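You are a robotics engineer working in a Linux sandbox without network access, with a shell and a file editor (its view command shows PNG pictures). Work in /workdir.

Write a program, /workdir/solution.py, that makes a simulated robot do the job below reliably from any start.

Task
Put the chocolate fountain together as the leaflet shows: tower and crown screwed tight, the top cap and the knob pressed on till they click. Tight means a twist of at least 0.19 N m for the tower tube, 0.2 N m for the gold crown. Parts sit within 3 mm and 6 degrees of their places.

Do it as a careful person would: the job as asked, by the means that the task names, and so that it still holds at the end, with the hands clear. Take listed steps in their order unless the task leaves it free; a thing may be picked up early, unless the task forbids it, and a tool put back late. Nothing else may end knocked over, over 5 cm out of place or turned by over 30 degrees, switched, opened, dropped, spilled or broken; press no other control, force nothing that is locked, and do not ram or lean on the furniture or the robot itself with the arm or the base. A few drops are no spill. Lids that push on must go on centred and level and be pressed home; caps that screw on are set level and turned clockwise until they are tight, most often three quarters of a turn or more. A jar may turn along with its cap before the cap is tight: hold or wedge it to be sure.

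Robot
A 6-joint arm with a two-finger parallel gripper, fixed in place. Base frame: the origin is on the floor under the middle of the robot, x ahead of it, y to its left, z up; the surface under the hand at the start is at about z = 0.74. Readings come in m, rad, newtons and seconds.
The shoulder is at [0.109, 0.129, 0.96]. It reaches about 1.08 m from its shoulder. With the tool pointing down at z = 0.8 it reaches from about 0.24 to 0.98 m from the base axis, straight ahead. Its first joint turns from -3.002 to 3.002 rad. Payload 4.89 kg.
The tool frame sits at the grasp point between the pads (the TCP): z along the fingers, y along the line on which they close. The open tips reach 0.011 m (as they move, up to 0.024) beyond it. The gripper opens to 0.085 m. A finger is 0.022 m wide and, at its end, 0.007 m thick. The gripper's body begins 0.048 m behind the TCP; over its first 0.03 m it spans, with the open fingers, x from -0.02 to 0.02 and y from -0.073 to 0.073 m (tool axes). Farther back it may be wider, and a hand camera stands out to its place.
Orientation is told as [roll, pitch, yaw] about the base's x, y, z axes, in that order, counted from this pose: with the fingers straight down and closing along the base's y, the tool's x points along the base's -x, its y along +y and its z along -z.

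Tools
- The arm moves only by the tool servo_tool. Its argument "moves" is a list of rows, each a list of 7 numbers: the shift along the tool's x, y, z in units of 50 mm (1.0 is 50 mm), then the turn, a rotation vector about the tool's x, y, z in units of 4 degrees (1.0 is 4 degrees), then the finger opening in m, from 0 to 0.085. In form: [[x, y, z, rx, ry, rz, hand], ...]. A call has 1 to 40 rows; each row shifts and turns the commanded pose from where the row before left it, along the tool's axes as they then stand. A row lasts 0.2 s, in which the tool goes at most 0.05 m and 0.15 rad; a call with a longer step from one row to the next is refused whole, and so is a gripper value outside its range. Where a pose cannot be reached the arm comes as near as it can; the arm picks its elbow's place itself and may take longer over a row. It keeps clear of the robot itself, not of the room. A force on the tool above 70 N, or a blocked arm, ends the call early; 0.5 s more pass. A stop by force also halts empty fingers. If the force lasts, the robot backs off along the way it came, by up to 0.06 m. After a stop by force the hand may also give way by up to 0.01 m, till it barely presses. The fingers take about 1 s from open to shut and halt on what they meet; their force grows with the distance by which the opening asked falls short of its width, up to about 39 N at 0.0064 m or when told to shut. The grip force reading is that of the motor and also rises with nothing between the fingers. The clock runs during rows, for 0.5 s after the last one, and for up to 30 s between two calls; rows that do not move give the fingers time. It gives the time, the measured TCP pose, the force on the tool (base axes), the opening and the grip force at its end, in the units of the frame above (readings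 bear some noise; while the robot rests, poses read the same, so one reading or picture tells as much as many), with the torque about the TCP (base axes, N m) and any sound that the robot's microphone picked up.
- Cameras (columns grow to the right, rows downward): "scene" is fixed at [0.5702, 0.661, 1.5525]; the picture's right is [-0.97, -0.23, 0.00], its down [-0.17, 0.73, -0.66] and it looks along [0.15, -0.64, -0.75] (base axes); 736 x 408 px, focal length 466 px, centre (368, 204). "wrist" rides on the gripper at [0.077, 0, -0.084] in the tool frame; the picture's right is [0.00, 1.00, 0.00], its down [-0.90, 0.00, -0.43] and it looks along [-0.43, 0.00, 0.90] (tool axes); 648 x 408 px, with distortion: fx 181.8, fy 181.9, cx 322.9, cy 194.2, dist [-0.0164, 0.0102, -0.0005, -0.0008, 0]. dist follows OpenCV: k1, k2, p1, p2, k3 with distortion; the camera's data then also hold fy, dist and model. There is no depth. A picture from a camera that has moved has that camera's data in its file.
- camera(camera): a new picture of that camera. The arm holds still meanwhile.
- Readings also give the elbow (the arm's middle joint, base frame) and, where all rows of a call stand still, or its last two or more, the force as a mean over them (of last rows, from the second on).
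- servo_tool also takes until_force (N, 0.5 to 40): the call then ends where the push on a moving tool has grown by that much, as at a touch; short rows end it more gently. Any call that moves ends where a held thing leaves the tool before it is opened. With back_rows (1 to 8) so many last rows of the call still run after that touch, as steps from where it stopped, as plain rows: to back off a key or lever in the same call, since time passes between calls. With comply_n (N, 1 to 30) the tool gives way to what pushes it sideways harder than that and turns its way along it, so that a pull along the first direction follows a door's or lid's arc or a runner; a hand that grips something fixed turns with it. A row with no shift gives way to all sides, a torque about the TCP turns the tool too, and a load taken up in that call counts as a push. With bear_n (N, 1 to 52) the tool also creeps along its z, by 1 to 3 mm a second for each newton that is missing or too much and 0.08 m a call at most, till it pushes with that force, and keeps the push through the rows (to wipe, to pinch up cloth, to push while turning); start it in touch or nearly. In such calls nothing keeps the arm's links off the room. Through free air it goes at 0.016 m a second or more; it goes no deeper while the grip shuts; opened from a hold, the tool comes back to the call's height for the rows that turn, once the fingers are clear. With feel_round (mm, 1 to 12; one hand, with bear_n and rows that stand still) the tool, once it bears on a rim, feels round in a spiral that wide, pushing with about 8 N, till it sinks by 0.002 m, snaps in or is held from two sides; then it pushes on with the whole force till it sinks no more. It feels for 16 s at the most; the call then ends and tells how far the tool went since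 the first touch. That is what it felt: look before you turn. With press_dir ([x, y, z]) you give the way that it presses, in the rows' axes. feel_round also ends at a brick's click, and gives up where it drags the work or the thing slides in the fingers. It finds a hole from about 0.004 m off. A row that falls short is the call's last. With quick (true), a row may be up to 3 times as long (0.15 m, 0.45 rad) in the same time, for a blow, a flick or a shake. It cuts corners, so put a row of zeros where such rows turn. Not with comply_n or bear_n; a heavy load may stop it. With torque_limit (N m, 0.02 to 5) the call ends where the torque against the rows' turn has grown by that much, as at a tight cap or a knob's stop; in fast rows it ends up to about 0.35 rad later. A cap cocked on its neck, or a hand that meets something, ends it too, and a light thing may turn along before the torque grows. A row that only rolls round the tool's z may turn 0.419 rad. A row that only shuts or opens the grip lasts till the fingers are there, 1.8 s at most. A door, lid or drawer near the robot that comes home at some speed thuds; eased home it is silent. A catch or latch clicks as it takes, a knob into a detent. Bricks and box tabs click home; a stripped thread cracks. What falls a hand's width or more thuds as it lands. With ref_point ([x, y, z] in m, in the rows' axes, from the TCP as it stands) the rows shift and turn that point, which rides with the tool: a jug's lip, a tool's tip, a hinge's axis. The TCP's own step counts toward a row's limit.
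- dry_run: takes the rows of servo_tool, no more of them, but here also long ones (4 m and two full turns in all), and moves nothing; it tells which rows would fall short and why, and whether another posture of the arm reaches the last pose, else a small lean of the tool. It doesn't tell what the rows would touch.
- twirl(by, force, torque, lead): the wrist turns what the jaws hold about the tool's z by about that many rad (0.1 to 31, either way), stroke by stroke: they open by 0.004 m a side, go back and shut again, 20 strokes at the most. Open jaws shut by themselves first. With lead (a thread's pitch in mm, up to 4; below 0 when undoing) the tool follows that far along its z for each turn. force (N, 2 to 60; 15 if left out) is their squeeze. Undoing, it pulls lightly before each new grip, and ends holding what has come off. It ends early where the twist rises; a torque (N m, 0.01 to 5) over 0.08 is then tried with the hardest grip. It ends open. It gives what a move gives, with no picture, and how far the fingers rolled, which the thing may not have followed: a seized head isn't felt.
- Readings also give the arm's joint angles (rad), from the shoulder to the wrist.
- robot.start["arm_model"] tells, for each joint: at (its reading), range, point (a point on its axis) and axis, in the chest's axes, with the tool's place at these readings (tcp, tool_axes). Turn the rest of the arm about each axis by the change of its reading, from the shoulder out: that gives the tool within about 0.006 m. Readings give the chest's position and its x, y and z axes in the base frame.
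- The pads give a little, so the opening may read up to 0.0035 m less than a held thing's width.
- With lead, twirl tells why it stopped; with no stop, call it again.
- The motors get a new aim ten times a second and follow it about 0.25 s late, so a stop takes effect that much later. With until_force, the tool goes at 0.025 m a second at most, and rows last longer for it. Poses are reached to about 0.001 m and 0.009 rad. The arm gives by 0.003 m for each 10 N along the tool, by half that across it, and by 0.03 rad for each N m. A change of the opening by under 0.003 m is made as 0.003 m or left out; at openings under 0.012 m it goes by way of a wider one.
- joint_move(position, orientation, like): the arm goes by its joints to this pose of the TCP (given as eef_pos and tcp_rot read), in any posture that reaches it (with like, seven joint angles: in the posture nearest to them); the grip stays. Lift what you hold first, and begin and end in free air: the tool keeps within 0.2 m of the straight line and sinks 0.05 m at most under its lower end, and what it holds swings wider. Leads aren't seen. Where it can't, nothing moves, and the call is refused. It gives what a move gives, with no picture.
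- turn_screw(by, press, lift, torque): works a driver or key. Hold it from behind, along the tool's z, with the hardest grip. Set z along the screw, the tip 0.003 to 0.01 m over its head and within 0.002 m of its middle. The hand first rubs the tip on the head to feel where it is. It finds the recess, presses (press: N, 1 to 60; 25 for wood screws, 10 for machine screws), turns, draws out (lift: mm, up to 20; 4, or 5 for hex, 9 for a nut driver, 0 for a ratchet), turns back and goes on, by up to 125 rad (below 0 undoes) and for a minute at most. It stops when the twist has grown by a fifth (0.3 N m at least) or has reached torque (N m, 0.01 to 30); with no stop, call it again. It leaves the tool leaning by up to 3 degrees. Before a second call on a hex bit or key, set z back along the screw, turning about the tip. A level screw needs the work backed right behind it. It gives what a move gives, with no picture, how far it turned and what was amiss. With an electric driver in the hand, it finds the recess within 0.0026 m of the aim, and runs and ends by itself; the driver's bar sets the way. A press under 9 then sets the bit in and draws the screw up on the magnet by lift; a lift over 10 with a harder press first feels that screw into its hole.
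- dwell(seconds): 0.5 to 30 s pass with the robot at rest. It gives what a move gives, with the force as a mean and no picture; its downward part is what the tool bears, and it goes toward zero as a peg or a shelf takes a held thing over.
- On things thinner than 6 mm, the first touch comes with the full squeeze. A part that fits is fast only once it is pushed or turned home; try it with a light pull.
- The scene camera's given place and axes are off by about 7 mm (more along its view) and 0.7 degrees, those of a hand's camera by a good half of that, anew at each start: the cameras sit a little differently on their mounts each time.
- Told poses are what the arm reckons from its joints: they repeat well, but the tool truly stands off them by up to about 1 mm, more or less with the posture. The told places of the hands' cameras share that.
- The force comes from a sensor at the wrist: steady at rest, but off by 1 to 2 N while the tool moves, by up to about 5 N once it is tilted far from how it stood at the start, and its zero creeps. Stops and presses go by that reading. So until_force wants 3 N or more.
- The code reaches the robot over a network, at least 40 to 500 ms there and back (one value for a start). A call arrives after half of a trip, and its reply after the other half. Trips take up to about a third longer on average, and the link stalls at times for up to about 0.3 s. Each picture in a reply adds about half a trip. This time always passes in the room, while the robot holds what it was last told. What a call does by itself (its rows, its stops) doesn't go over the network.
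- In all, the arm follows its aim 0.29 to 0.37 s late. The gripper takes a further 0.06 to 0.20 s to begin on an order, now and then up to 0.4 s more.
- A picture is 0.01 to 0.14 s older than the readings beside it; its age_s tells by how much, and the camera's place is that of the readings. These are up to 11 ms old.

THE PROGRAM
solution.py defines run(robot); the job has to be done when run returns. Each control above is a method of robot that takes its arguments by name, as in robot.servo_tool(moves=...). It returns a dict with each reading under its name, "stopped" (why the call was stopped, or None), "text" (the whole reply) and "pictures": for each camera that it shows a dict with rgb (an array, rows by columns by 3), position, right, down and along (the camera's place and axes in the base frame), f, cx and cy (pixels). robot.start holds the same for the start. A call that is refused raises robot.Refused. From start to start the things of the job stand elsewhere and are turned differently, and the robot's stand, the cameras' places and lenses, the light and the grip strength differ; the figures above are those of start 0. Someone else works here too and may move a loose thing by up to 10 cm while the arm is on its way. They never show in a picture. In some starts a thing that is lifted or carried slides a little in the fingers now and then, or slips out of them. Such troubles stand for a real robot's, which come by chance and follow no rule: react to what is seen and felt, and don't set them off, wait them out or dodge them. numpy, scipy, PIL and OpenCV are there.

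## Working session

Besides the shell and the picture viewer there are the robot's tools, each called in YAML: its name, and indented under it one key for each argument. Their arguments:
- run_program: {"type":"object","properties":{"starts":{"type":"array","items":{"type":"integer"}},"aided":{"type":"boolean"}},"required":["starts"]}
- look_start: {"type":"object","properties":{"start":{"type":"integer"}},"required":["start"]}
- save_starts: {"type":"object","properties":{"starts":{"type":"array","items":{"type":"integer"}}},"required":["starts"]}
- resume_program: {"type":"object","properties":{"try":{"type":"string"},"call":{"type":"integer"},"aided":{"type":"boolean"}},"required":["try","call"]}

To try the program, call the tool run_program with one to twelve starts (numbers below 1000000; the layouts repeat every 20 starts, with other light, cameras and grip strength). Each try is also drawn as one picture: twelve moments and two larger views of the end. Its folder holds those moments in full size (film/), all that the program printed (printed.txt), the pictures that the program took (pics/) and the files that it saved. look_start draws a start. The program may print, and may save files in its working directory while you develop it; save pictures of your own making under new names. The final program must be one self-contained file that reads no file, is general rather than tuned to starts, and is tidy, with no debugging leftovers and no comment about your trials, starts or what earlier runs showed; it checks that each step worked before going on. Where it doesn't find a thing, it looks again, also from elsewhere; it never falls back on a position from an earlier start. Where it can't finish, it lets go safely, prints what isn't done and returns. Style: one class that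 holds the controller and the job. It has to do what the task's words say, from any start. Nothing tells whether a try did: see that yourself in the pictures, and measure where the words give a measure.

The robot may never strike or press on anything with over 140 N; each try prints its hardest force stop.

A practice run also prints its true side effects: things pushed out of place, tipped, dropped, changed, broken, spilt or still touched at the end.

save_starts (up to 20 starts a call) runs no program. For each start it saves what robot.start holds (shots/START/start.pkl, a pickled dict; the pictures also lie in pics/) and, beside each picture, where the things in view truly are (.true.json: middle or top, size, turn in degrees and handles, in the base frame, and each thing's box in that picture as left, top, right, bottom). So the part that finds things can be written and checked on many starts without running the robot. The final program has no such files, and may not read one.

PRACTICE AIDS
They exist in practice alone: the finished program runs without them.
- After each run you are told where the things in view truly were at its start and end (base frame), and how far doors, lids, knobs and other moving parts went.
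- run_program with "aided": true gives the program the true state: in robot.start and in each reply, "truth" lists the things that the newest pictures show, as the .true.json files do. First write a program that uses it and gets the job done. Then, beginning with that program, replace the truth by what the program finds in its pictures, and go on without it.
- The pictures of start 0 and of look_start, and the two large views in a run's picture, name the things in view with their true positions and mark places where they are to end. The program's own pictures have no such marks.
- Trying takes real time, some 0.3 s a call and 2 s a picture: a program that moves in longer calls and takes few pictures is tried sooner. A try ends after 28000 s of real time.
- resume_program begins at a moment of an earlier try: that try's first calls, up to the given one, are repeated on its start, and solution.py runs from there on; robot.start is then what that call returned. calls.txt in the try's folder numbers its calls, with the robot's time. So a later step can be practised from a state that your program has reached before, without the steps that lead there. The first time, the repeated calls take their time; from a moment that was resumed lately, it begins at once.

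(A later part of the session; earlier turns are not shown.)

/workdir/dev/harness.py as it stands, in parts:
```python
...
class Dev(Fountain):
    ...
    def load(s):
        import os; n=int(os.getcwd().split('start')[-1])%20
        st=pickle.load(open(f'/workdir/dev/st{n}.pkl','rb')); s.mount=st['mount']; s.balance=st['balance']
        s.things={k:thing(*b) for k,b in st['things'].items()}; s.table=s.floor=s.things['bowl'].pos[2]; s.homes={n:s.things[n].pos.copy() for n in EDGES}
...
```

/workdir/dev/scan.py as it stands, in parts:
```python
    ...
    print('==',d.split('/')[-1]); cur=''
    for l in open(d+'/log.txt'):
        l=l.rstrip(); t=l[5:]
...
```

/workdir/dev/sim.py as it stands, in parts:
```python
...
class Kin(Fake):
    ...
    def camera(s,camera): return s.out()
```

```bash
cd /workdir && ls runs/054_start310/ && grep -n "def " dev/fountain.py | sed -n 1,200p
```

```text
calls.txt
film
film.png
pics
printed.txt
solution.py
53:def batches(count, size=BATCH):
58:def unit(v):
62:def turn(vector):
68:def about(axis, angle):
73:def ramp(value, zero, one):
78:def angle_between(a, b):
82:def distance_table(outlines):
95:def wire_model(rims, faint, walls, lines):
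114:def shape(section, half_width=0, rims=(), faint=(), walls=(), lines=(), colour=None, spots=()):
139:def around(radius, height, count=10):
144:def loop(*corners):
149:def ring(bore, radius, height, colour):
157:def tier(radius):
166:def board(length, width):
213:def part(kind, grips, seat, caught, mouth, sure, tilts):
255:def thing(kind, pos, rot=np.eye(3)):
260:def middle(body):
264:def surface(body):
269:def flipped(body):
274:def distance(body, points):
289:def vacant(places, bodies):
298:def upright(rot):
303:def heading(rot):
308:def finger_tip(opening):
313:def hand_balls(opening):
345:    def __init__(self, robot):
366:    def forward(self, q):
373:        def along(a):
394:    def inverse(self, pos, rot):
413:    def allowed(q):
418:    def gaps(self, q, balls, skip=()):
436:    def room(self, pos, rot, balls, skip=()):
445:    def moving_balls(self):
454:    def read(self, reply):
467:    def send(self, rows, **options):
480:    def follow(self, pos, rot, step=0.045, swing=0.14, **options):
495:    def move(self, pos, rot=None, **options):
499:    def settle(self, pos, rot):
506:    def detours(self, start, goal):
508:        def raised(q):
524:    def carries(self, start, goal):
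545:    def route(self, start, goal, balls):
563:    def travel(self, goal, opening=None):
584:    def grip(self, opening):
591:    def view(self, picture, on_hand):
616:    def blank_hand(self, seen):
626:    def look(self, camera='wrist'):
633:    def eye(self, seen):
639:    def project(self, seen, points, tangents=None):
654:    def pick(image, pixels):
659:    def outline(self, body, seen):
676:    def agreement(self, seen, points, tangents, blur=0.0):
686:    def score(self, body, views):
691:    def evenness(self, body, views):
702:    def likeness(self, body, views):
707:    def overlap(self, body, views):
722:    def tint(self, seen, pixels, colour):
738:    def colouring(self, form, views, pos, rot):
749:    def sweep(self, kind, views, pos, rot, blur):
769:    def matches(self, body, seen, reach):
795:    def adjust(self, bodies, views, spread, reaches, frame=np.eye(3), calibrate=False):
826:    def fit(self, guess, views, spread, reaches=(3, 2, 1.5, 1.2, 1.2), frame=np.eye(3)):
835:    def best_upright(self, kind, views, places, yaws, blur, spread, tries=4):
847:    def grid(self, centre, half, pitch, rot=np.eye(3)):
852:    def spot_bowl(self, seen):
861:    def spot_board(self, kind, side, views):
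868:    def spot_leaflet(self, views):
875:    def fit_leaflet(self, views):
882:    def spot_box(self, views):
888:    def viewpoints(self, target, span, earlier, liked, slant):
909:    def peer(self, target, span, earlier=(), liked=None, skip=(), slant=0.0):
931:    def circle_bowl(self, turns):
939:    def find_base(self):
959:    def base_stands(self, seen):
967:    def follow_base(self):
983:    def follow_leaflet(self):
993:    def find_pin(self):
1006:    def solve_mount(self, views):
1032:    def without(self, views, bodies):
1046:    def overview(self, wide=False):
1061:    def nearest(self, views, point, count):
1066:    def busy(self, views, places, colour, share):
1082:    def ground(self, points, names):
1094:    def resting(self, kind, places, turns):
1107:    def afloat(self, body, loose=()):
1113:    def rate(self, body, views):
1120:    def refine(self, guess, views):
1136:    def genuine(self, body, views):
1146:    def wind(self, auger, views):
1153:    def polish(self, guess, views):
1166:    def candidates(self, kind, views, places, tilt, count):
1181:    def search(self, name, views, centre, half, tilts, taken=()):
1204:    def take_stock(self, views):
1218:    def survey(self):
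1240:    def others(self, name):
1245:    def examine(self, name, guess, views, tilts):
1257:    def inspect(self, name, guess):
1268:    def locate(self, name):
1291:    def seat(self, name):
1296:    def threaded(self, name):
1301:    def holds(self, name, awkward):
1317:    def pinches(self, name):
1333:    def strain(q, gaps, wanted):
1339:    def way_out(self, name):
1354:    def picks(self, name, holds, sides):
1384:    def placings(self, name, hold):
1400:    def rests(self, name, as_it_lies=False):
1422:    def parkings(self, name, hold, rests):
1429:    def destination(self, name, pick, rests=None):
1444:    def options(self, name, awkward=False, parks=False, draws=False):
1461:    def escapes(self, name):
1466:    def plans(self, name):
1481:    def group(self, name):
1485:    def displace(self, name, shift):
1490:    def slides(self, name, shift):
1498:    def pinch(self, name, shift):
1513:    def tow(self, name, goal):
1536:    def helps(self, name, goals):
1548:    def make_room(self, name):
1560:    def put_back(self):
1568:    def pick_up(self, name):
1570:        def pose():
1610:    def in_hand(self):
1614:    def measure_held(self, seen):
1637:    def let_go(self, name=None):
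1644:    def park(self, name, plan):
1656:    def set_down(self, name):
1661:    def lose(self, name):
1679:    def lower(self, name, fall):
1711:    def key(self, height):
1726:    def press(self):
1735:    def put_on(self, name, plan):
1764:    def tighten(self, zero):
1777:    def screw(self, name):
1810:    def confirm(self, name):
1830:    def assemble(self, name):
1854:    def withdraw(self):
1866:    def work(self):
1879:def run(robot):
```

```bash
cd /workdir && cat dev/harness.py; cat dev/stub.py; cat dev/kway.py
```

```text
import sys,pickle,time,traceback; sys.path.insert(0,'/workdir/dev')
from fountain import *
KIND={'auger':'auger','tower tube':'tube','pierced guard ring':'guard','large fountain tier':'large tier','middle fountain tier':'middle tier','small fountain tier':'small tier','black spacer':'spacer','gold crown':'crown','white top cap':'cap','red knob':'knob'}
SKIP=('time_s','eef_pos','tcp_rot','contact_force','torque','gripper_width','gripper_force','joint angles','elbow','chest position','chest axes',"joints allow a turn about the tool's z of")
class Dev(Fountain):
    n=0; verbose=False; truth=None; tag='survey'; calls=0
    def read(s,reply):
        super().read(reply); s.calls+=1
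        if reply.get('truth'): s.truth=reply['truth']
        if s.verbose or (reply.get('stopped') and 'as much as was asked' not in reply['stopped'] and 'amount asked' not in reply['stopped']) or 'heard' in reply.get('text','') or 'leant' in reply.get('text','') or 'out of reach' in reply.get('text',''): s.show('>')
    def note(s,t):
        with open('log.txt','a') as f: f.write('%4.0f %s\n'%(s.reply['time_s'],t))
    def show(s,tag=''):
        o=s.reply; extra=[l[:110] for l in o['text'].split('\n') if l.split(':')[0] not in SKIP and not l.startswith(('hardest','stops so'))]+([str(s.joints)] if 'leant' in o['text'] else [])
        s.note('%s %s p%s F%s w%s %s'%(tag,s.tag,o['eef_pos'],o['contact_force'],o['gripper_width'],extra))
    def err(s,b):
        T=[t for t in s.truth or [] if KIND.get(t['name'])==b.kind]
        if not T: return '?'
        t=min(T,key=lambda t:np.linalg.norm(middle(b)-t['centre']))
        return 'err %s tilt %.1f/%d'%(((middle(b)-t['centre'])*1e3).round(1),angle_between(b.rot[:,2],UP)/DEG,t['tilt'])
    def view(s,picture,on_hand):
        seen=super().view(picture,on_hand); seen.n=s.n
        pic=dict(picture); rgb=pic.pop('rgb')
        cv2.imwrite('v%03d.png'%s.n,rgb[:,:,::-1])
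        pickle.dump(dict(pic=pic,on_hand=on_hand,pos=s.pos,rot=s.rot,width=s.width,joints=s.joints,truth=s.reply.get('truth'),tag=s.tag,mount=s.mount.copy(),balance=s.balance,time=s.reply['time_s'],done=list(s.done),table=s.table,
            things={k:(b.kind,b.pos,b.rot) for k,b in s.things.items()},held=s.held and (s.held.kind,s.held.pos,s.held.rot)),open('v%03d.pkl'%s.n,'wb'))
        s.n+=1
        return seen
    def load(s):
        import os; n=int(os.getcwd().split('start')[-1])%20
        st=pickle.load(open(f'/workdir/dev/st{n}.pkl','rb')); s.mount=st['mount']; s.balance=st['balance']
        s.things={k:thing(*b) for k,b in st['things'].items()}; s.table=s.floor=s.things['bowl'].pos[2]; s.homes={n:s.things[n].pos.copy() for n in EDGES}
    def restore(s,f):
        D=pickle.load(open('/workdir/runs/'+f+'.pkl','rb')); s.mount=D['mount']; s.balance=D['balance']; s.done=D['done']; s.table=s.floor=D['table']
        s.things={k:thing(*b) for k,b in D['things'].items()}; s.homes={n:s.things[n].pos.copy() for n in EDGES}
        for k in PARTS:
            if k in s.things: s.things[k].merit=0.5
        s.held=D['held'] and thing(*D['held']); s.opening=0.0 if s.held else min(s.width,OPEN); s.n=200
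    def survey(s):
        super().survey(); s.note('SURVEY table %.4f mount %s '%(s.table,(s.mount*1e3).round(1))+'; '.join('%s %.2f %s'%(n,s.things[n].merit,s.err(s.things[n])) for n in PARTS))
    def inspect(s,name,guess):
        s.tag='locate '+name; b=super().inspect(name,guess)
        s.note('%s v%d inspect S%.2f trust %.2f %s'%(name.upper(),s.n-1,b.score,b.trust,s.err(b))); return b
    def pick_up(s,name):
        s.tag='pick '+name; s.plan=None; p=super().pick_up(name); q=s.plan
        s.note(('picked' if p else 'NOT PICKED')+(' lean %.0f w %.4f fall %.0f c%.1f%s slack %g'%(q.hold.lean/DEG,s.width,q.fall*1e3,q.cost,' PARKS'*q.parks,s.slack) if q else '')); s.tag='carry '+name; return p
    def put_on(s,name,plan):
        r=super().put_on(name,plan)
        if not r: s.note('NOT PUT ON')
        return r
    def park(s,name,plan):
        s.note('PARK '+name); super().park(name,plan)
    def lose(s,name):
        s.note('SLIPPED %s at %s'%(name,((middle(s.in_hand())-s.things['bowl'].pos)@s.things['control box'].rot*1e3).round())); super().lose(name)
    def confirm(s,name):
        s.tag='confirm '+name; r=super().confirm(name)
        if not r: s.note('NOT CONFIRMED')
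        return r
    def route(s,a,b,balls):
        p=super().route(a,b,balls)
        if p is not None and s.held and s.held.kind=='knob':
            f=s.forward(p); s.note('knobway top %.0f'%(((f.pos+f.rot@middle(s.held))[:,2].max()-s.table)*1e3))
        return p
    def travel(s,goal,opening=None):
        r=super().travel(goal,opening)
        if not r: s.note('TRAVEL FAILED '+s.tag)
        return r
def run(robot):
    F=Dev(robot)
    try: F.work()
    except Exception: F.note(traceback.format_exc()); print(traceback.format_exc()[-400:])
    print('done',len(F.done),'t',F.reply['time_s'])
import sys; sys.path.insert(0,'/workdir/dev')
from harness import run
import sys,glob,pickle; sys.path.insert(0,'/workdir/dev')
from off import *
import time
kind=sys.argv[1]
for d in sorted(sum((glob.glob('/workdir/runs/'+p+'*') for p in sys.argv[2:]),[])):
    Ds=[pickle.load(open(f,'rb')) for f in sorted(glob.glob(d+'/v*.pkl'))]
    ks=[k for k,D in enumerate(Ds) if D['tag']=='carry '+kind and Ds[k-1]['tag']=='pick '+kind]
    if not ks: continue
    A,B=Ds[ks[-1]-1],Ds[ks[-1]]
    F=Fountain(Fake(0)); F.things={k:thing(*b) for k,b in B['things'].items()}; F.table=F.floor=B['table']; F.done=B['done']; F.held=thing(*B['held']); F.width=B['width']
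    start=F.inverse(A['pos']+0.05*A['rot'][:,2]+0.05*UP,A['rot']); goal=B['joints']; F.joints=start
    t=time.time(); p=F.route(start,goal,F.moving_balls()); t=time.time()-t
    if p is None: print(d[-8:],'NONE'); continue
    f=F.forward(p); c=((f.pos+f.rot@middle(F.held))-F.things['bowl'].pos)@F.things['control box'].rot*1e3
    s=np.linalg.norm(np.diff(c,axis=0),axis=1)
    print(d[-8:],'from',c[0].round(),'top %.0f len %.0f high(>110) %.0f'%(c[:,2].max(),s.sum(),s[c[1:,2]>110].sum()),'dq',((goal-start)/DEG).round(),'ends',(F.gaps(np.array([start,goal]),F.moving_balls())*1e3).round(),'%.1fs'%t)
```

```bash
cd /workdir && sed -n 418,590p dev/fountain.py
```

```text
    def gaps(self, q, balls, skip=()):
        """The least gap, up to 5 cm, between the robot and its surroundings in each posture."""
        arm = self.forward(np.reshape(q, (-1, 6)))
        centres = np.concatenate([arm.pos[:, None] + balls[:, :3] @ arm.rot.transpose(0, 2, 1), arm.centres], 1)
        radii = np.concatenate([balls[:, 3], arm.radii])
        bottoms = centres[..., 2] - radii
        least = np.minimum(bottoms.min(1) - self.floor, 0.05)
        for name, body in self.things.items():
            if name in skip:
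                continue
            top = middle(body)[2] + (0.01 if 'board' in name else body.shape.reach)
            posture, ball = np.nonzero(bottoms < top + 0.05)
            spans = np.linalg.norm(centres[posture, ball] - middle(body), axis=1)
            near = spans < body.shape.reach + radii[ball] + 0.05
            posture, ball = posture[near], ball[near]
            np.minimum.at(least, posture, distance(body, centres[posture, ball]) - radii[ball])
        return least.reshape(np.shape(q)[:-1]) + self.slack

    def room(self, pos, rot, balls, skip=()):
        """The gaps at TCP poses; -1 where the arm can't take the pose."""
        q = self.inverse(pos, np.broadcast_to(rot, pos.shape + (3,)))
        gaps, possible = np.full(q.shape[:-1], -1.0), self.allowed(q)
        if possible.any():
            q = q[possible]
            gaps[possible] = np.concatenate([self.gaps(q[some], balls, skip) for some in batches(len(q))])
        return gaps

    def moving_balls(self):
        """Balls on the hand and on what it holds, in the tool frame."""
        if not self.held:
            return hand_balls(self.opening)
        points = surface(self.held)
        return np.vstack([hand_balls(self.width), np.c_[points, np.full(len(points), 0.002)]])

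    # ------------------------------------------------------------------ motion

    def read(self, reply):
        """Takes the readings from a reply."""
        self.reply = reply
        self.pos = np.array(reply['eef_pos'], float)
        self.rot = Rotation.from_euler('xyz', reply['tcp_rot']).as_matrix() @ DOWNWARD
        self.joints = np.delete(np.array(reply['joint angles'], float), 2)
        self.width = float(reply['gripper_width'])
        self.force = np.array(reply['contact_force'], float)
        self.torque = np.array(reply['torque'], float)
        for line in reply.get('text', '').splitlines():
            if line.startswith('heard:'):
                self.clicked = ('snap' in line or 'click' in line or self.clicked) and 'pop' not in line

    def send(self, rows, **options):
        """Runs rows (shift, turn) at the present opening; tells whether all of them ran."""
        moves = np.c_[rows[:, :3] / 0.05, rows[:, 3:] / (4 * DEG), np.full(len(rows), self.opening)].tolist()
        self.read(self.robot.servo_tool(moves=moves, **options))
        stopped = self.reply['stopped'] or ''
        if self.held and (self.width < 0.006 or 'left the tool' in stopped):
            raise Slipped
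        if 'passed its limit' in stopped or 'blocked' in stopped:
            self.bumps += 1
            if self.bumps > 3:
                raise Unfinished('the arm keeps meeting something unseen')
        return not stopped

    def follow(self, pos, rot, step=0.045, swing=0.14, **options):
        """Leads the TCP from where it is through the given poses, easing in and out."""
        pos = np.vstack([self.pos, pos])
        rot = Rotation.from_matrix(np.vstack([self.rot[None], np.reshape(rot, (-1, 3, 3))]))
        shifts, turns = np.linalg.norm(np.diff(pos, axis=0), axis=1), (rot[:-1].inv() * rot[1:]).magnitude()
        marks = np.append(0, np.cumsum(np.maximum(shifts / step, turns / swing) + 1e-6))
        count = int(np.ceil(marks[-1] + (1 if marks[-1] > 0.5 else 0)))
        shares = np.ones(count)
        shares[[0, -1]] = 0.5
        stops = np.minimum(np.append(0, np.cumsum(shares)) / shares.sum(), 1) * marks[-1]
        places = np.stack([np.interp(stops, marks, c) for c in pos.T], 1)
        axes = Slerp(marks, rot)(stops)
        rows = np.c_[axes[:-1].inv().apply(np.diff(places, axis=0)), (axes[:-1].inv() * axes[1:]).as_rotvec()]
        return all(self.send(rows[i:i + 40], **options) for i in range(0, len(rows), 40))

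    def move(self, pos, rot=None, **options):
        """A straight move; tells whether it ran to its end."""
        return self.follow([pos], [self.rot if rot is None else rot], **options)

    def settle(self, pos, rot):
        """Trims the pose until it is the wanted one."""
        for _ in range(3):
            if np.linalg.norm(pos - self.pos) < 0.0005 and Rotation.from_matrix(self.rot.T @ rot).magnitude() < 0.006:
                break
            self.move(pos, rot)

    def detours(self, start, goal):
        """Chains of postures from start to goal: those over the top, the shortest first, and some wilder ones."""
        def raised(q):
            pose = self.forward(q)
            straight = self.inverse(pose.pos + np.outer([0.04, 0.1, 0.18], UP), np.tile(pose.rot, (3, 1, 1)))
            swung = [q + size * np.array(way) for size in (0.08, 0.18, 0.32, 0.5)
                     for way in ((0, -1, 0, -1, 0, 0), (0, -1.5, 0.65, -0.85, 0, 0))]
            return [q, *straight[self.allowed(straight)], *swung]

        chains = [[start, a, b, goal] for a, b in product(raised(start), raised(goal))]
        chains += [[start, via, via, goal] for share in (0.3, 0.5, 0.7)
                   for via in raised(start + share * (goal - start))]
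        chains = np.array(chains)
        lengths = np.linalg.norm(np.diff(self.forward(chains).pos, axis=1), axis=2).sum(1)
        lengths += 0.05 * np.abs(np.diff(chains, axis=1)).sum((1, 2))
        spread = np.outer([0, 1, 1, 0], [0.15, 0.1, 0.15, 0.3, 0.3, 0.5])
        return chains[np.argsort(lengths)], chains + spread * np.random.default_rng(0).normal(size=chains.shape)

    def carries(self, start, goal):
        """Chains of postures that keep a held part low and go round the bowl, or up beside it to the tower."""
        if not self.held or self.held.kind in PEGS:
            return []
        poses, axis = self.forward(np.linspace(start, goal, 4)), self.things['bowl'].pos
        offsets = poses.rot @ middle(self.held)
        first, *_, last = poses.pos + offsets - axis
        begin, end = complex(*first[:2]), complex(*last[:2])
        beside, vias = SHAPES['bowl'].radius + self.held.shape.radius + 0.02, []
        if min(abs(begin), abs(end)) > 0.02:
            arc = begin * (end / begin) ** np.array([0.45, 0.85])
            for rise, out in product((0, 0.02, 0.04), (0, 0.03, 0.06, 0.1)):
                spots = arc * np.maximum((beside + out) / np.abs(arc), 1)
                vias.append(np.c_[spots.real, spots.imag, np.full(2, max(first[2], last[2]) + rise)])
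        elif abs(begin) > beside:
            for rise, out, swing in product((0.02, 0.05, 0.09), (0, 0.03), (0, 0.5, -0.5)):
                spot = about('z', swing) @ unit(first * [1, 1, 0]) * (beside + out)
                vias.append(spot + np.outer([first[2] + rise, last[2] + 0.025], UP))
        chains = [np.vstack([start, self.inverse(axis + via - offsets[1:3], poses.rot[1:3]), goal]) for via in vias]
        return [chain for chain in chains if np.isfinite(chain).all()]

    def route(self, start, goal, balls):
        """Postures that lead from start to goal clear of everything, or None."""
        plain, wild = self.detours(start, goal)
        ends = self.gaps(np.array([start, goal]), balls)
        for margin, growth, chains in ((0.012, 0.1, self.carries(start, goal)), (0.03, 0.15, plain),
                                       (0.012, 0.1, plain), (0.008, 0.04, [*plain, *wild])):
            for chain in chains:
                legs = [np.linspace(a, b, 1 + int(np.ceil(np.abs(b - a) @ [50, 45, 35, 16, 16, 8])))[1:]
                        for a, b in zip(chain, chain[1:])]
                path = np.vstack([start] + legs)
                if len(path) < 2 or not self.allowed(chain[1:] if self.allowed(start) else chain[2:]).all():
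                    continue
                way = np.linalg.norm(self.forward(path).pos[:, None] - self.forward(path[[0, -1]]).pos, axis=2)
                needed = np.minimum(margin, (ends - 0.002 + growth * way).min(1))
                if (self.gaps(path[::4], balls) >= needed[::4]).all() and (self.gaps(path, balls) >= needed).all():
                    return path
        return None

    def travel(self, goal, opening=None):
        """Goes to a posture round all that is in the way; tells whether it got there.

        Empty fingers take the given opening, on the way if there is room for that.
        """
        balls = self.moving_balls()
        if opening is not None and self.gaps(self.joints, hand_balls(opening)) > 0.005:
            self.opening = opening
            balls = np.vstack([balls, hand_balls(opening)]) if self.gaps(goal, balls) > 0.01 else hand_balls(opening)
        if np.abs(goal - self.joints).max() > 0.01:
            path = self.route(self.joints, goal, balls)
            if path is None:
                return False
            poses = self.forward(path[1:])
            arrived = self.follow(poses.pos, poses.rot, step=0.03 if self.held else 0.045)
            if not arrived or np.linalg.norm(self.pos - poses.pos[-1]) > 0.01:
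                return False
        if opening is not None and abs(self.width - opening) > 0.003:
            self.grip(opening)
        return True

    def grip(self, opening):
        """Opens or shuts the fingers and waits for them."""
        self.opening = float(np.clip(opening, 0, OPEN))
        self.send(np.zeros((1, 6)))

    # ------------------------------------------------------------------ pictures
```

```bash
cd /workdir && sed -n 1560,1885p dev/fountain.py
```

```text
    def put_back(self):
        """Returns the base and the leaflet to where they stood."""
        for name, home in reversed(self.homes.items()):
            if np.linalg.norm(home - self.things[name].pos) > 0.02 and not self.tow(name, home):
                print(f'The {name} is not back in its place.')

    # ------------------------------------------------------------------ taking and leaving

    def pick_up(self, name):
        """Takes a part that has just been measured. Returns the plan, or None if the part isn't in the hand."""
        def pose():
            turned = self.things[name].rot @ SIDES[plan.side]
            return self.things[name].pos + turned @ plan.hold.pos, turned @ plan.hold.rot

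        known = self.things[name]
        if name == 'auger' and np.linalg.norm(known.pos - self.things['auger peg'].pos) < 0.008:
            known.rot = self.things['tier board'].rot.copy()
        for plan in self.plans(name)[:8]:
            pos, rot = pose()
            if self.travel(self.inverse(pos - STANDOFF * rot[:, 2], rot), plan.opening):
                break
            self.mishaps.append((pos, rot))
        else:
            return None
        self.plan = plan
        seen = self.look()
        body = self.fit(known, known.views + [seen], [0.003, 0.003, 0.003, 0.05, 0.05, 1e-4], (2, 1.5, 1.2, 1.2))
        self.note('standoff %.2f of %.2f' % (self.score(body, [seen]), known.score))
        if self.score(body, [seen]) < 0.3 * known.score:
            self.mishaps.append((pos, rot))
            return None
        known.pos, known.rot = body.pos, known.rot if name == 'auger' and known.rot[2, 2] > 0.9999 else body.rot
        pos, rot = pose()
        self.move(pos - 0.025 * rot[:, 2], rot)
        if self.move(pos, rot, until_force=5):
            self.settle(pos, rot)
            self.grip(0)
            if abs(self.width - plan.hold.width + 0.0015) < (0.01 if plan.parks else 0.005):
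                self.held = thing(known.kind, -plan.hold.pos @ plan.hold.rot, (SIDES[plan.side] @ plan.hold.rot).T)
                del self.things[name]
                if self.move(self.pos + plan.lift, step=0.02, until_force=15):
                    return plan
                self.things[name] = known
                self.move(pos, until_force=7)
            self.held = None
            self.grip(plan.opening)
        self.mishaps.append((pos, rot))
        self.move(pos - STANDOFF * rot[:, 2], step=0.02)
        return None

    def in_hand(self):
        """The held part in the base frame."""
        return thing(self.held.kind, self.pos + self.rot @ self.held.pos, self.rot @ self.held.rot)

    def measure_held(self, seen):
        """Finds how the part sits between the fingers, and returns the score of that pose."""
        known, reaches = self.in_hand(), (2.5, 2, 1.5, 1.2)
        long = known.kind in PEGS
        kept = self.fit(known, [seen], [0.001, 0.0003, 0.001, 0.01 if long else 0.004, 0.04, 0.004], reaches, self.rot)
        angles = np.arange(-24, 25, 1.5 if long else 4) * DEG
        slips = np.array(list(product(np.arange(-9, 10, 1.5) * MM, np.arange(-8, 41 if long else 23, 2) * MM, angles)))
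        ways = np.cross(known.rot[:, 2], self.rot[:, 1]), -known.rot[:, 2]
        pinch, twist = self.pos + 0.01 * self.rot[:, 2], turn(slips[:, 2:] * self.rot[:, 1])
        pos, rot = pinch + twist @ (known.pos - pinch) + slips[:, :2] @ ways, twist @ known.rot
        chances = np.exp(-np.square(slips / [0.02, 0.06 if long else 0.04, 30 * DEG]).sum(1))
        straight = max(np.flatnonzero(~slips[:, ::2].any(1)),
                       key=lambda k: self.score(thing(known.kind, pos[k], rot[k]), [seen]) * chances[k])
        body, bar = kept, 1.15 * kept.score
        for k in (straight, (self.sweep(known.kind, [seen], pos, rot, 0.7) * chances).argmax()):
            spread = [0.003, 0.0003, 0.003, 0.01, 0.04 if k == straight else 0.1, 0.004]
            slid = self.fit(thing(known.kind, pos[k], rot[k]), [seen], spread, reaches, self.rot)
            if slid.score * chances[k] > bar:
                body, bar = slid, slid.score * chances[k]
        self.note('kept %.2f %s slid %.2f x%.2f %s' % (kept.score, self.err(kept), body.score, bar / body.score if body is not kept else 0, self.err(body)))
        self.held = thing(body.kind, (body.pos - self.pos) @ self.rot, self.rot.T @ body.rot)
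        return body.score

    def let_go(self, name=None):
        """Opens the fingers and draws back; a held part is noted where it is left."""
        if self.held:
            self.things[name], self.held = self.in_hand(), None
        self.grip(self.width + 0.011)
        self.move(self.pos - STANDOFF * self.rot[:, 2], step=0.02)

    def park(self, name, plan):
        """Sets the held part down on the table."""
        if not plan.parks:
            del plan.hold.options
            plan = self.destination(name, plan, self.rests(name))
        if plan and self.travel(plan.above):
            self.measure_held(self.look())
            body = self.in_hand()
            if body.rot[2, 2] > 0.9:
                self.move(self.pos, upright(body.rot) @ self.held.rot.T)
        self.set_down(name)

    def set_down(self, name):
        """Lowers the held part till it touches and leaves it there."""
        self.move(self.pos + (self.table - self.pos[2]) * UP, step=0.02, until_force=5)
        self.let_go(name)

    def lose(self, name):
        """Notes that a part has slipped out, and where it is likely to be."""
        print(f'The {name} slipped out of the fingers.')
        body, self.held = self.in_hand(), None
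        self.things[name] = body
        if self.threaded(name):
            body.pos = self.seat(name)
        else:
            landing = body.rot if name in PEGS else upright(body.rot)
            pos, rot = self.resting(body.kind, middle(body)[None], landing[None])
            self.things[name] = thing(body.kind, pos[0], rot[0])
        self.opening = OPEN if self.gaps(self.joints, hand_balls(OPEN), [name]) > 0.005 else 0.0
        self.send(np.zeros((5, 6)))
        if self.width > self.opening + 0.006:
            self.let_go()

    # ------------------------------------------------------------------ putting on

    def lower(self, name, fall):
        """Feels the held part down onto its place; tells whether it went on."""
        spec, level = PARTS[name], upright(self.in_hand().rot)
        if name == 'auger':
            off = heading(self.things['control box'].rot.T @ level)
            level = about('z', -((off + np.pi / 4) % (np.pi / 2) - np.pi / 4)) @ level
        rot = level @ self.held.rot.T
        goal = self.seat(name) + fall * UP - rot @ self.held.pos
        self.settle(np.append(goal[:2], self.pos[2]), rot)
        touches = []
        for poke in POKES:
            if poke.any():
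                self.move(self.pos + 0.003 * UP, rot)
                self.move(np.append(goal[:2] + poke, self.pos[2]), rot)
            beyond = np.append(goal[:2] + poke, goal[2] - (0 if fall else 0.005))
            for force in (7, 12):
                through = self.move(beyond, rot, step=0.02, until_force=force)
                short = self.pos[2] - goal[2]
                if short > 0.002 or poke.any() or short < -0.002: self.note(f'{name} short {short / MM:.1f} poke {(poke / MM).round(1)}')
                if through or short < 0.003:
                    return True
                if name == 'auger' and short < (0.0135 if len(touches) < 6 else 0.02):
                    return self.key(goal[2])
                if short + fall > spec.caught:
                    break
            else:
                return True
            touches.append(short)
            if 0.006 < touches[0] - short < 0.03:       # the part is sliding up between the fingers
                break
        return False

    def key(self, height):
        """Twists the auger in its socket until it sinks onto the drive, and the TCP to that height."""
        foot, rot, sunk = self.in_hand().pos, self.rot, max(height + 0.003, self.pos[2] - 0.008)
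        arm = self.pos - foot
        for angle in np.append(np.arange(7, 50, 7), -np.arange(7, 50, 7)) * DEG:
            pos, axes = foot + about('z', angle) @ arm, about('z', angle) @ rot
            if self.room(pos + 0.002 * UP, axes, hand_balls(self.width)) > 0.002:
                self.move(self.pos + (pos[2] + 0.0015 - self.pos[2]) * UP)
                self.move(pos + 0.0015 * UP, axes)
                self.move(np.append(pos[:2], height - 0.003), axes, step=0.02, until_force=7)
                self.note(f'key {angle / DEG:.0f} short {(self.pos[2] - height) / MM:.1f}')
                if self.pos[2] < sunk:
                    return True
        return False

    def press(self):
        """Pushes down till something clicks; tells whether it did."""
        for force in (15, 25, 35):
            self.move(self.pos - 0.012 * UP, step=0.002, until_force=force)
            if self.clicked:
                return True
            self.move(self.pos + 0.003 * UP)
        return self.clicked

    def put_on(self, name, plan):
        """Carries the held part to its place and leaves it there; tells whether that worked."""
        for attempt in range(2):
            if not self.travel(plan.above):
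                break
            seen = self.look()
            if self.measure_held(seen) < 0.8 * PARTS[name].sure and name not in self.regripped:
                self.regripped.add(name)
                break
            if attempt or not self.base_stands(seen):
                self.follow_base()
                del plan.hold.options
                plan = self.destination(name, plan) or plan
                if not self.travel(plan.above):
                    break
            hover, self.clicked = self.pos[2], False
            if self.lower(name, plan.fall) and (name not in PRESSED or self.press()):
                self.let_go(name)
                body = self.things[name]
                body.pos, body.rot = np.append(self.seat(name)[:2], body.pos[2] - plan.fall), upright(body.rot)
                return True
            self.move(self.pos + 0.003 * UP)
            self.move(np.append(self.pos[:2], hover + 0.02), step=0.02, until_force=15)
            if self.pos[2] < hover - 0.003:
                self.let_go(name)
                return False
        self.park(name, plan)
        return False

    def tighten(self, zero):
        """Turns the gripped part on in small steps while it resists; tells whether it came tight."""
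        twists = []
        while self.joints[5] < 2.95 and len(twists) < 20:
            self.send(np.array([[0, 0, 0, 0, 0, 0.035]]))
            twists.append(self.torque[2] - zero)
            if twists[-1] > TIGHT or len(twists) > 3 and min(twists[-4:]) > 0.85 * TIGHT:
                self.note('twists %s' % np.round(twists, 2))
                return True
            if len(twists) > 5 and twists[-1] < 0.08:
                break
        return False

    def screw(self, name):
        """Turns a part clockwise from above; tells whether it came tight."""
        body, (radius, low, _) = self.things[name], PARTS[name].grips[0]
        pos = body.pos + (low + finger_tip(2 * radius)) * UP
        first = body.pos[2] #dev
        q = self.inverse(pos + STANDOFF * UP, DOWNWARD)
        q[5] = -2.9
        if not self.allowed(q) or not self.travel(q, 2 * radius + 0.016):
            raise Unfinished(f'the {name} is out of reach')
        rot, tight = self.forward(q).rot, False
        self.move(pos, rot, until_force=5)
        for _ in range(6):
            self.settle(pos, rot)
            self.send(np.zeros((2, 6)))
            zero = self.torque[2]
            self.grip(0)
            if abs(self.width - 2 * radius) > 0.006:
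                break
            while self.joints[5] < 2.6 and not tight:
                count = min(int((2.8 - self.joints[5]) / 0.14), 14)
                rows = np.tile([0, 0, PITCH * 0.14 / (2 * np.pi), 0, 0, 0.14], (count, 1))
                free = self.send(rows, torque_limit=0.1) and self.torque[2] - zero < 0.1
                tight = not free and self.tighten(zero)
            body.pos[2] += self.pos[2] - pos[2]
            pos[2] = self.pos[2]
            if tight:
                break
            self.grip(2 * radius + 0.012)
            self.send(np.tile([0, 0, 0, 0, 0, (-2.9 - self.joints[5]) / 16], (16, 1)))
        self.let_go()
        self.note('screwed %s by %.1f' % (tight, (first - body.pos[2]) / MM))
        return tight

    def confirm(self, name):
        """Looks from the side whether a part is on, and as low as it should be; notes where it seems to be."""
        kind, goal, views = PARTS[name].kind, self.seat(name) - SINK.get(name, 0) * UP, []
        rises = np.arange(-0.002, PARTS[name].mouth - PARTS[name].seat + 0.01, 0.001)
        spins = SIDES[::4] if name == 'auger' else SIDES[:1]
        for _ in range(2):
            seen = self.peer(goal + SHAPES[kind].middle, 0.19, views, skip=PARTS, slant=50 * DEG)
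            if not seen:
                break
            views.append(seen)
            scores = np.array([max(self.score(thing(kind, goal + rise * UP, spin), [seen]) for spin in spins)
                               for rise in rises])
            low, higher = scores[:6].max(), scores[6:].max()
            self.note('confirm %.2f at %.0f, high %.2f at %.0f' % (low, rises[scores[:6].argmax()] / MM, higher, rises[6 + scores[6:].argmax()] / MM))
            high = higher > (1.1 * low if name == 'auger' else 1.3 * low + 0.1)
            self.things[name].pos = goal + high * rises[scores.argmax()] * UP
            if low > 0.18 and not high:
                return True
        return not views

    def assemble(self, name):
        """Puts one part on, trying again where something goes wrong."""
        self.mishaps = []
        for _ in range(8):
            try:
                self.slack = 0.0
                if name == 'knob':
                    self.find_pin()
                self.locate(name)
                low = self.things[name].pos[2] < self.seat(name)[2] + 0.003
                on = low and self.threaded(name) and name not in PRESSED
                if not on:
                    plan = self.pick_up(name)
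                    if plan and plan.parks:
                        self.park(name, plan)
                    elif plan:
                        on = self.put_on(name, plan)
                if on and (name not in SCREWED or self.screw(name)) and self.confirm(name):
                    self.done.append(name)
                    return
            except Slipped:
                self.lose(name)
        raise Unfinished(f'the {name} would not go on')

    def withdraw(self):
        """Leaves what is still in the hand, puts back what was slid aside and takes the hand clear."""
        self.slack, self.bumps = 0.0, 0
        if self.held:
            with suppress(Slipped):
                self.set_down(self.held.kind)
            self.held = None
        with suppress(Unfinished):
            self.put_back()
        if self.done:
            self.peer(self.seat('large tier'), 0.38, skip=self.things)

    def work(self):
        """The whole job. Whatever stops it, the robot lets go, draws back and tells what is missing."""
        try:
            self.survey()
            for name in PARTS:
                self.assemble(name)
        except Exception as reason:
            missing = ', '.join(name for name in PARTS if name not in self.done)
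            print(f'Stopped: {reason}. Not put on: {missing}.')
        with suppress(Unfinished, self.robot.Refused):
            self.withdraw()


def run(robot):
    Fountain(robot).work()
```

```bash
cd /workdir && ls runs/054_start310/pics | awk -F_ '{print $1}' | uniq | tail -34 | tr '\n' ' '; python3 - <<'E'
import json,glob
for f in sorted(glob.glob('/workdir/runs/054_start310/pics/*wrist.json'))[-30:-18]:
    d=json.load(open(f)); print(f[-15:], {k:(v if not isinstance(v,list) else [round(x,3) for x in v]) for k,v in d.items() if k in ('position','along')})
E
```

```text
338 347 352 354 357 363 370 372 374 376 378 381 389 391 393 395 397 400 402 404 406 408 410 412 414 416 418 420 422 424 427 429 431 433 /357_wrist.json {'position': [0.375, 0.602, 0.922], 'along': [-0.004, -0.427, -0.904]}
/363_wrist.json {'position': [0.675, 0.432, 1.127], 'along': [-0.198, -0.382, -0.903]}
/370_wrist.json {'position': [0.574, 0.48, 1.135], 'along': [0.356, -0.618, -0.701]}
/372_wrist.json {'position': [0.546, 0.302, 0.931], 'along': [0.113, -0.416, -0.902]}
/374_wrist.json {'position': [0.612, 0.223, 0.915], 'along': [0.002, 0.082, -0.997]}
/376_wrist.json {'position': [0.811, 0.03, 0.915], 'along': [0.042, 0.067, -0.997]}
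/378_wrist.json {'position': [0.813, 0.134, 0.91], 'along': [-0.131, -0.13, -0.983]}
/381_wrist.json {'position': [0.774, 0.059, 0.915], 'along': [0.353, 0.094, -0.931]}
/389_wrist.json {'position': [0.578, 0.229, 0.926], 'along': [-0.036, 0.062, -0.997]}
/391_wrist.json {'position': [0.493, 0.264, 0.923], 'along': [0.091, -0.155, -0.984]}
/393_wrist.json {'position': [0.695, 0.153, 0.916], 'along': [0.05, -0.176, -0.983]}
/395_wrist.json {'position': [0.764, 0.077, 0.899], 'along': [0.005, 0.08, -0.997]}
```

```bash
cd /workdir && cp solution.py dev/solution_v8.py && cp dev/fountain.py dev/fountain_v8.py && cat > solution.py <<'E'
import numpy as np
def run(robot):
    print(robot.start['text'][:900])
    for k in range(3):
        r=robot.camera(camera='scene')
        print(r['time_s'],[ (t['name'],t['centre'],t.get('tilt')) for t in r.get('truth',[]) if 'knob' in t['name']])
        r=robot.camera(camera='wrist')
        print(r['time_s'],[ (t['name'],t['centre'],t.get('tilt')) for t in r.get('truth',[]) if 'knob' in t['name']])
E
```

```text
(no output)
```

resume_program:
  try: "054_start310"
  call: 343
  aided: true

```text
start 310: the program crashed; ended at 696 s after 1 calls; force stops 0; side effects: fo knob on the floor; picture: runs/055_start310/film.png
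truly, at the start (base frame, m): fountain base middle [0.62, 0.343, 0.789], turned -43.0 degrees; auger middle [0.6, 0.544, 0.837], turned -43.0 degrees; pierced guard ring middle [0.551, 0.491, 0.761], turned -43.0 degrees; large fountain tier middle [0.447, 0.692, 0.763], turned -100.0 degrees; black spacer middle [0.497, 0.435, 0.759], turned 146.0 degrees; middle fountain tier middle [0.897, 0.211, 0.765], turned -177.0 degrees; black spacer middle [0.724, 0.209, 0.759], turned -45.0 degrees; small fountain tier middle [0.423, 0.508, 0.765], turned 51.0 degrees; tower tube middle [0.823, 0.308, 0.834], turned -45.0 degrees; gold crown middle [0.772, 0.257, 0.761], turned -45.0 degrees; white top cap middle [0.766, 0.144, 0.761], turned -19.0 degrees; red knob middle [0.837, 0.074, 0.753], turned -26.0 degrees
truly, at the end (base frame, m): fountain base middle [0.62, 0.343, 0.789], turned -43.0 degrees; pierced guard ring middle [0.641, 0.365, 0.815], turned -56.0 degrees; large fountain tier middle [0.64, 0.364, 0.863], turned -139.0 degrees; middle fountain tier middle [0.64, 0.364, 0.905], turned -162.0 degrees; small fountain tier middle [0.64, 0.364, 0.947], turned 29.0 degrees; gold crown middle [0.64, 0.364, 0.977], turned 135.0 degrees; white top cap middle [0.64, 0.364, 0.997], turned 26.0 degrees; red knob middle [0.295, -0.246, 0.023], turned 75.0 degrees; blue peg board middle [0.824, 0.222, 0.752], turned -45.0 degrees
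time_s: 695.4
eef_pos: [0.7033, 0.1237, 0.8336]
tcp_rot: [0.136, 0.042, -0.035]
contact_force: [1.1, -0.5, -0.1]
torque: [0.08, 0.15, 0.01]
gripper_width: 0.0
gripper_force: 27.6
joint angles: [-0.066, 0.581, 0.0, 1.641, 2.175, 1.436, -0.033]
elbow: [0.293, -0.0089, 1.3152]
joints allow a turn about the tool's z of: [2.967, -2.967]
chest position: [-0.0, 0.0001, 0.9601]
chest axes: [[1.0, 0.0, 0.0], [0.0, 1.0, 0.0], [0.0, 0.0, 1.0]]
heard: thud
stopped in row 6: the held thing left the tool; the commanded pose is now the measured one
Traceback (most recent call last):
  File "solution.py", line 6, in run
    print(r['time_s'],[ (t['name'],t['centre'],t.get('tilt')) for t in r.get('truth',[]) if 'knob' in t['name']])
          ~^^^^^^^^^^
KeyError: 'time_s'
```

```bash
cd /workdir && cp dev/solution_v8.py solution.py && grep -H SLIPPED runs/0[3-5]*/log.txt | sed 's/runs\///; s/\/log.txt//' | tail -70; echo; cat dev/dropper.py
```

```text
031_start31: 312 SLIPPED large tier at [159. 348.  72.]
031_start31: 543 SLIPPED crown at [ 18. -91. 239.]
033_start51: 513 SLIPPED small tier at [-84. 280.  45.]
040_start102: 354 SLIPPED middle tier at [  46. -256.   55.]
040_start104: 306 SLIPPED large tier at [ 85. 348.  70.]
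040_start105: 256 SLIPPED guard at [-10.  97. 265.]
040_start105: 558 SLIPPED crown at [ -28. -105.  227.]
040_start107: 506 SLIPPED crown at [-28. -55. 265.]
040_start109: 248 SLIPPED guard at [-29.  86. 250.]
045_start145: 426 SLIPPED small tier at [-99. 306.  58.]
045_start147: 289 SLIPPED large tier at [ 39. 324.  75.]
045_start147: 457 SLIPPED small tier at [-82. 150.  92.]
045_start147: 487 SLIPPED small tier at [-83. 147.  93.]
045_start150: 417 SLIPPED small tier at [-16. 153. 167.]
046_start154: 620 SLIPPED cap at [-14. -91. 294.]
046_start156: 312 SLIPPED guard at [-34. 122. 288.]
046_start157: 600 SLIPPED guard at [ -26. -240.  168.]
046_start157: 676 SLIPPED guard at [-29. 166.  48.]
046_start158: 124 SLIPPED tube at [ 138. -137.   62.]
046_start159: 146 SLIPPED tube at [  59. -241.   95.]
046_start164: 227 SLIPPED guard at [-17. 167. 264.]
046_start164: 474 SLIPPED crown at [ -43. -103.  287.]
046_start164: 656 SLIPPED cap at [  80. -134.   87.]
046_start166: 101 SLIPPED auger at [ -0.   0. 181.]
047_start166: 488 SLIPPED small tier at [-100.  279.   53.]
047_start173: 506 SLIPPED crown at [ -31. -173.   68.]
047_start174: 483 SLIPPED crown at [ -54. -155.   55.]
047_start174: 507 SLIPPED crown at [ -37. -140.  236.]
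047_start178: 594 SLIPPED cap at [  1. -63. 289.]
050_start213: 669 SLIPPED knob at [-105. -214.  114.]
050_start214: 129 SLIPPED tube at [-124. -180.  147.]
050_start214: 168 SLIPPED tube at [-118. -255.   73.]
050_start222: 436 SLIPPED middle tier at [  37. -171.  136.]
051_start225: 605 SLIPPED knob at [-112. -109.  155.]
051_start234: 474 SLIPPED crown at [ -52. -156.   71.]
053_start237: 502 SLIPPED crown at [ -0. -96. 285.]
053_start238: 274 SLIPPED large tier at [ 42. 191.  96.]
053_start242: 497 SLIPPED small tier at [-76. 324.  49.]
053_start242: 523 SLIPPED small tier at [-34. 156. 102.]
053_start251: 371 SLIPPED large tier at [157. 348.  64.]
053_start271:  83 SLIPPED auger at [100. 170. 146.]

import os
from harness import *
class Dropper(Dev):
    """practice only: lets go of parts on the way"""
    drops={n:1 for n in PARTS}; span=(0.05,1.0)
    def __init__(s,robot):
        super().__init__(robot); s.rng=np.random.default_rng(int(os.getcwd().split('start')[-1])); s.left={n:int(s.rng.uniform()<(0.35 if n in PEGS or 'tier' in n else 0.6 if n in RINGS else 1)) for n in PARTS}; s.cut=None
    def put_on(s,name,plan):
        if s.left.get(name,0)>0: s.left[name]-=1; s.cut=s.rng.uniform(*s.span)
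        return super().put_on(name,plan)
    def send(s,rows,**o):
        if s.cut is None or not s.held or len(rows)<3: return super().send(rows,**o)
        k=int(s.cut*len(rows)); s.cut=None; rows=rows[:k+1]
        op=np.zeros(len(rows)); op[-2:]=min(s.width+0.012,OPEN)
        s.read(s.robot.servo_tool(moves=np.c_[rows[:,:3]/0.05,rows[:,3:]/(4*DEG),op].tolist())); raise Slipped
    def lose(s,name):
        s.at=((middle(s.in_hand())-s.things['bowl'].pos)@s.things['control box'].rot*1e3).round(); kind=s.held.kind
        Fountain.lose(s,name); s.robot.dwell(seconds=2)
        T=[t for c in ('scene','wrist') for t in s.robot.camera(camera=c).get('truth',[]) if KIND.get(t['name'])==kind]
        rel=lambda t:((np.array(t['centre'])-s.things['bowl'].pos)@s.things['control box'].rot*1e3).round()
        s.note('DROP %s at %s -> %s'%(name,s.at,sorted({'%s t%d'%(rel(t),t['tilt']) for t in T})))
    def assemble(s,name):
        t=s.reply['time_s']
        try: super().assemble(name); s.note('RESULT %s ok %.0f'%(name,s.reply['time_s']-t))
        except Unfinished as e: s.note('RESULT %s FAIL %s'%(name,e)); raise
def run(robot):
    F=Dropper(robot)
    try: F.work()
    except Exception: F.note(traceback.format_exc()); print(traceback.format_exc()[-400:])
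    print('done',len(F.done),'t',F.reply['time_s'])
```

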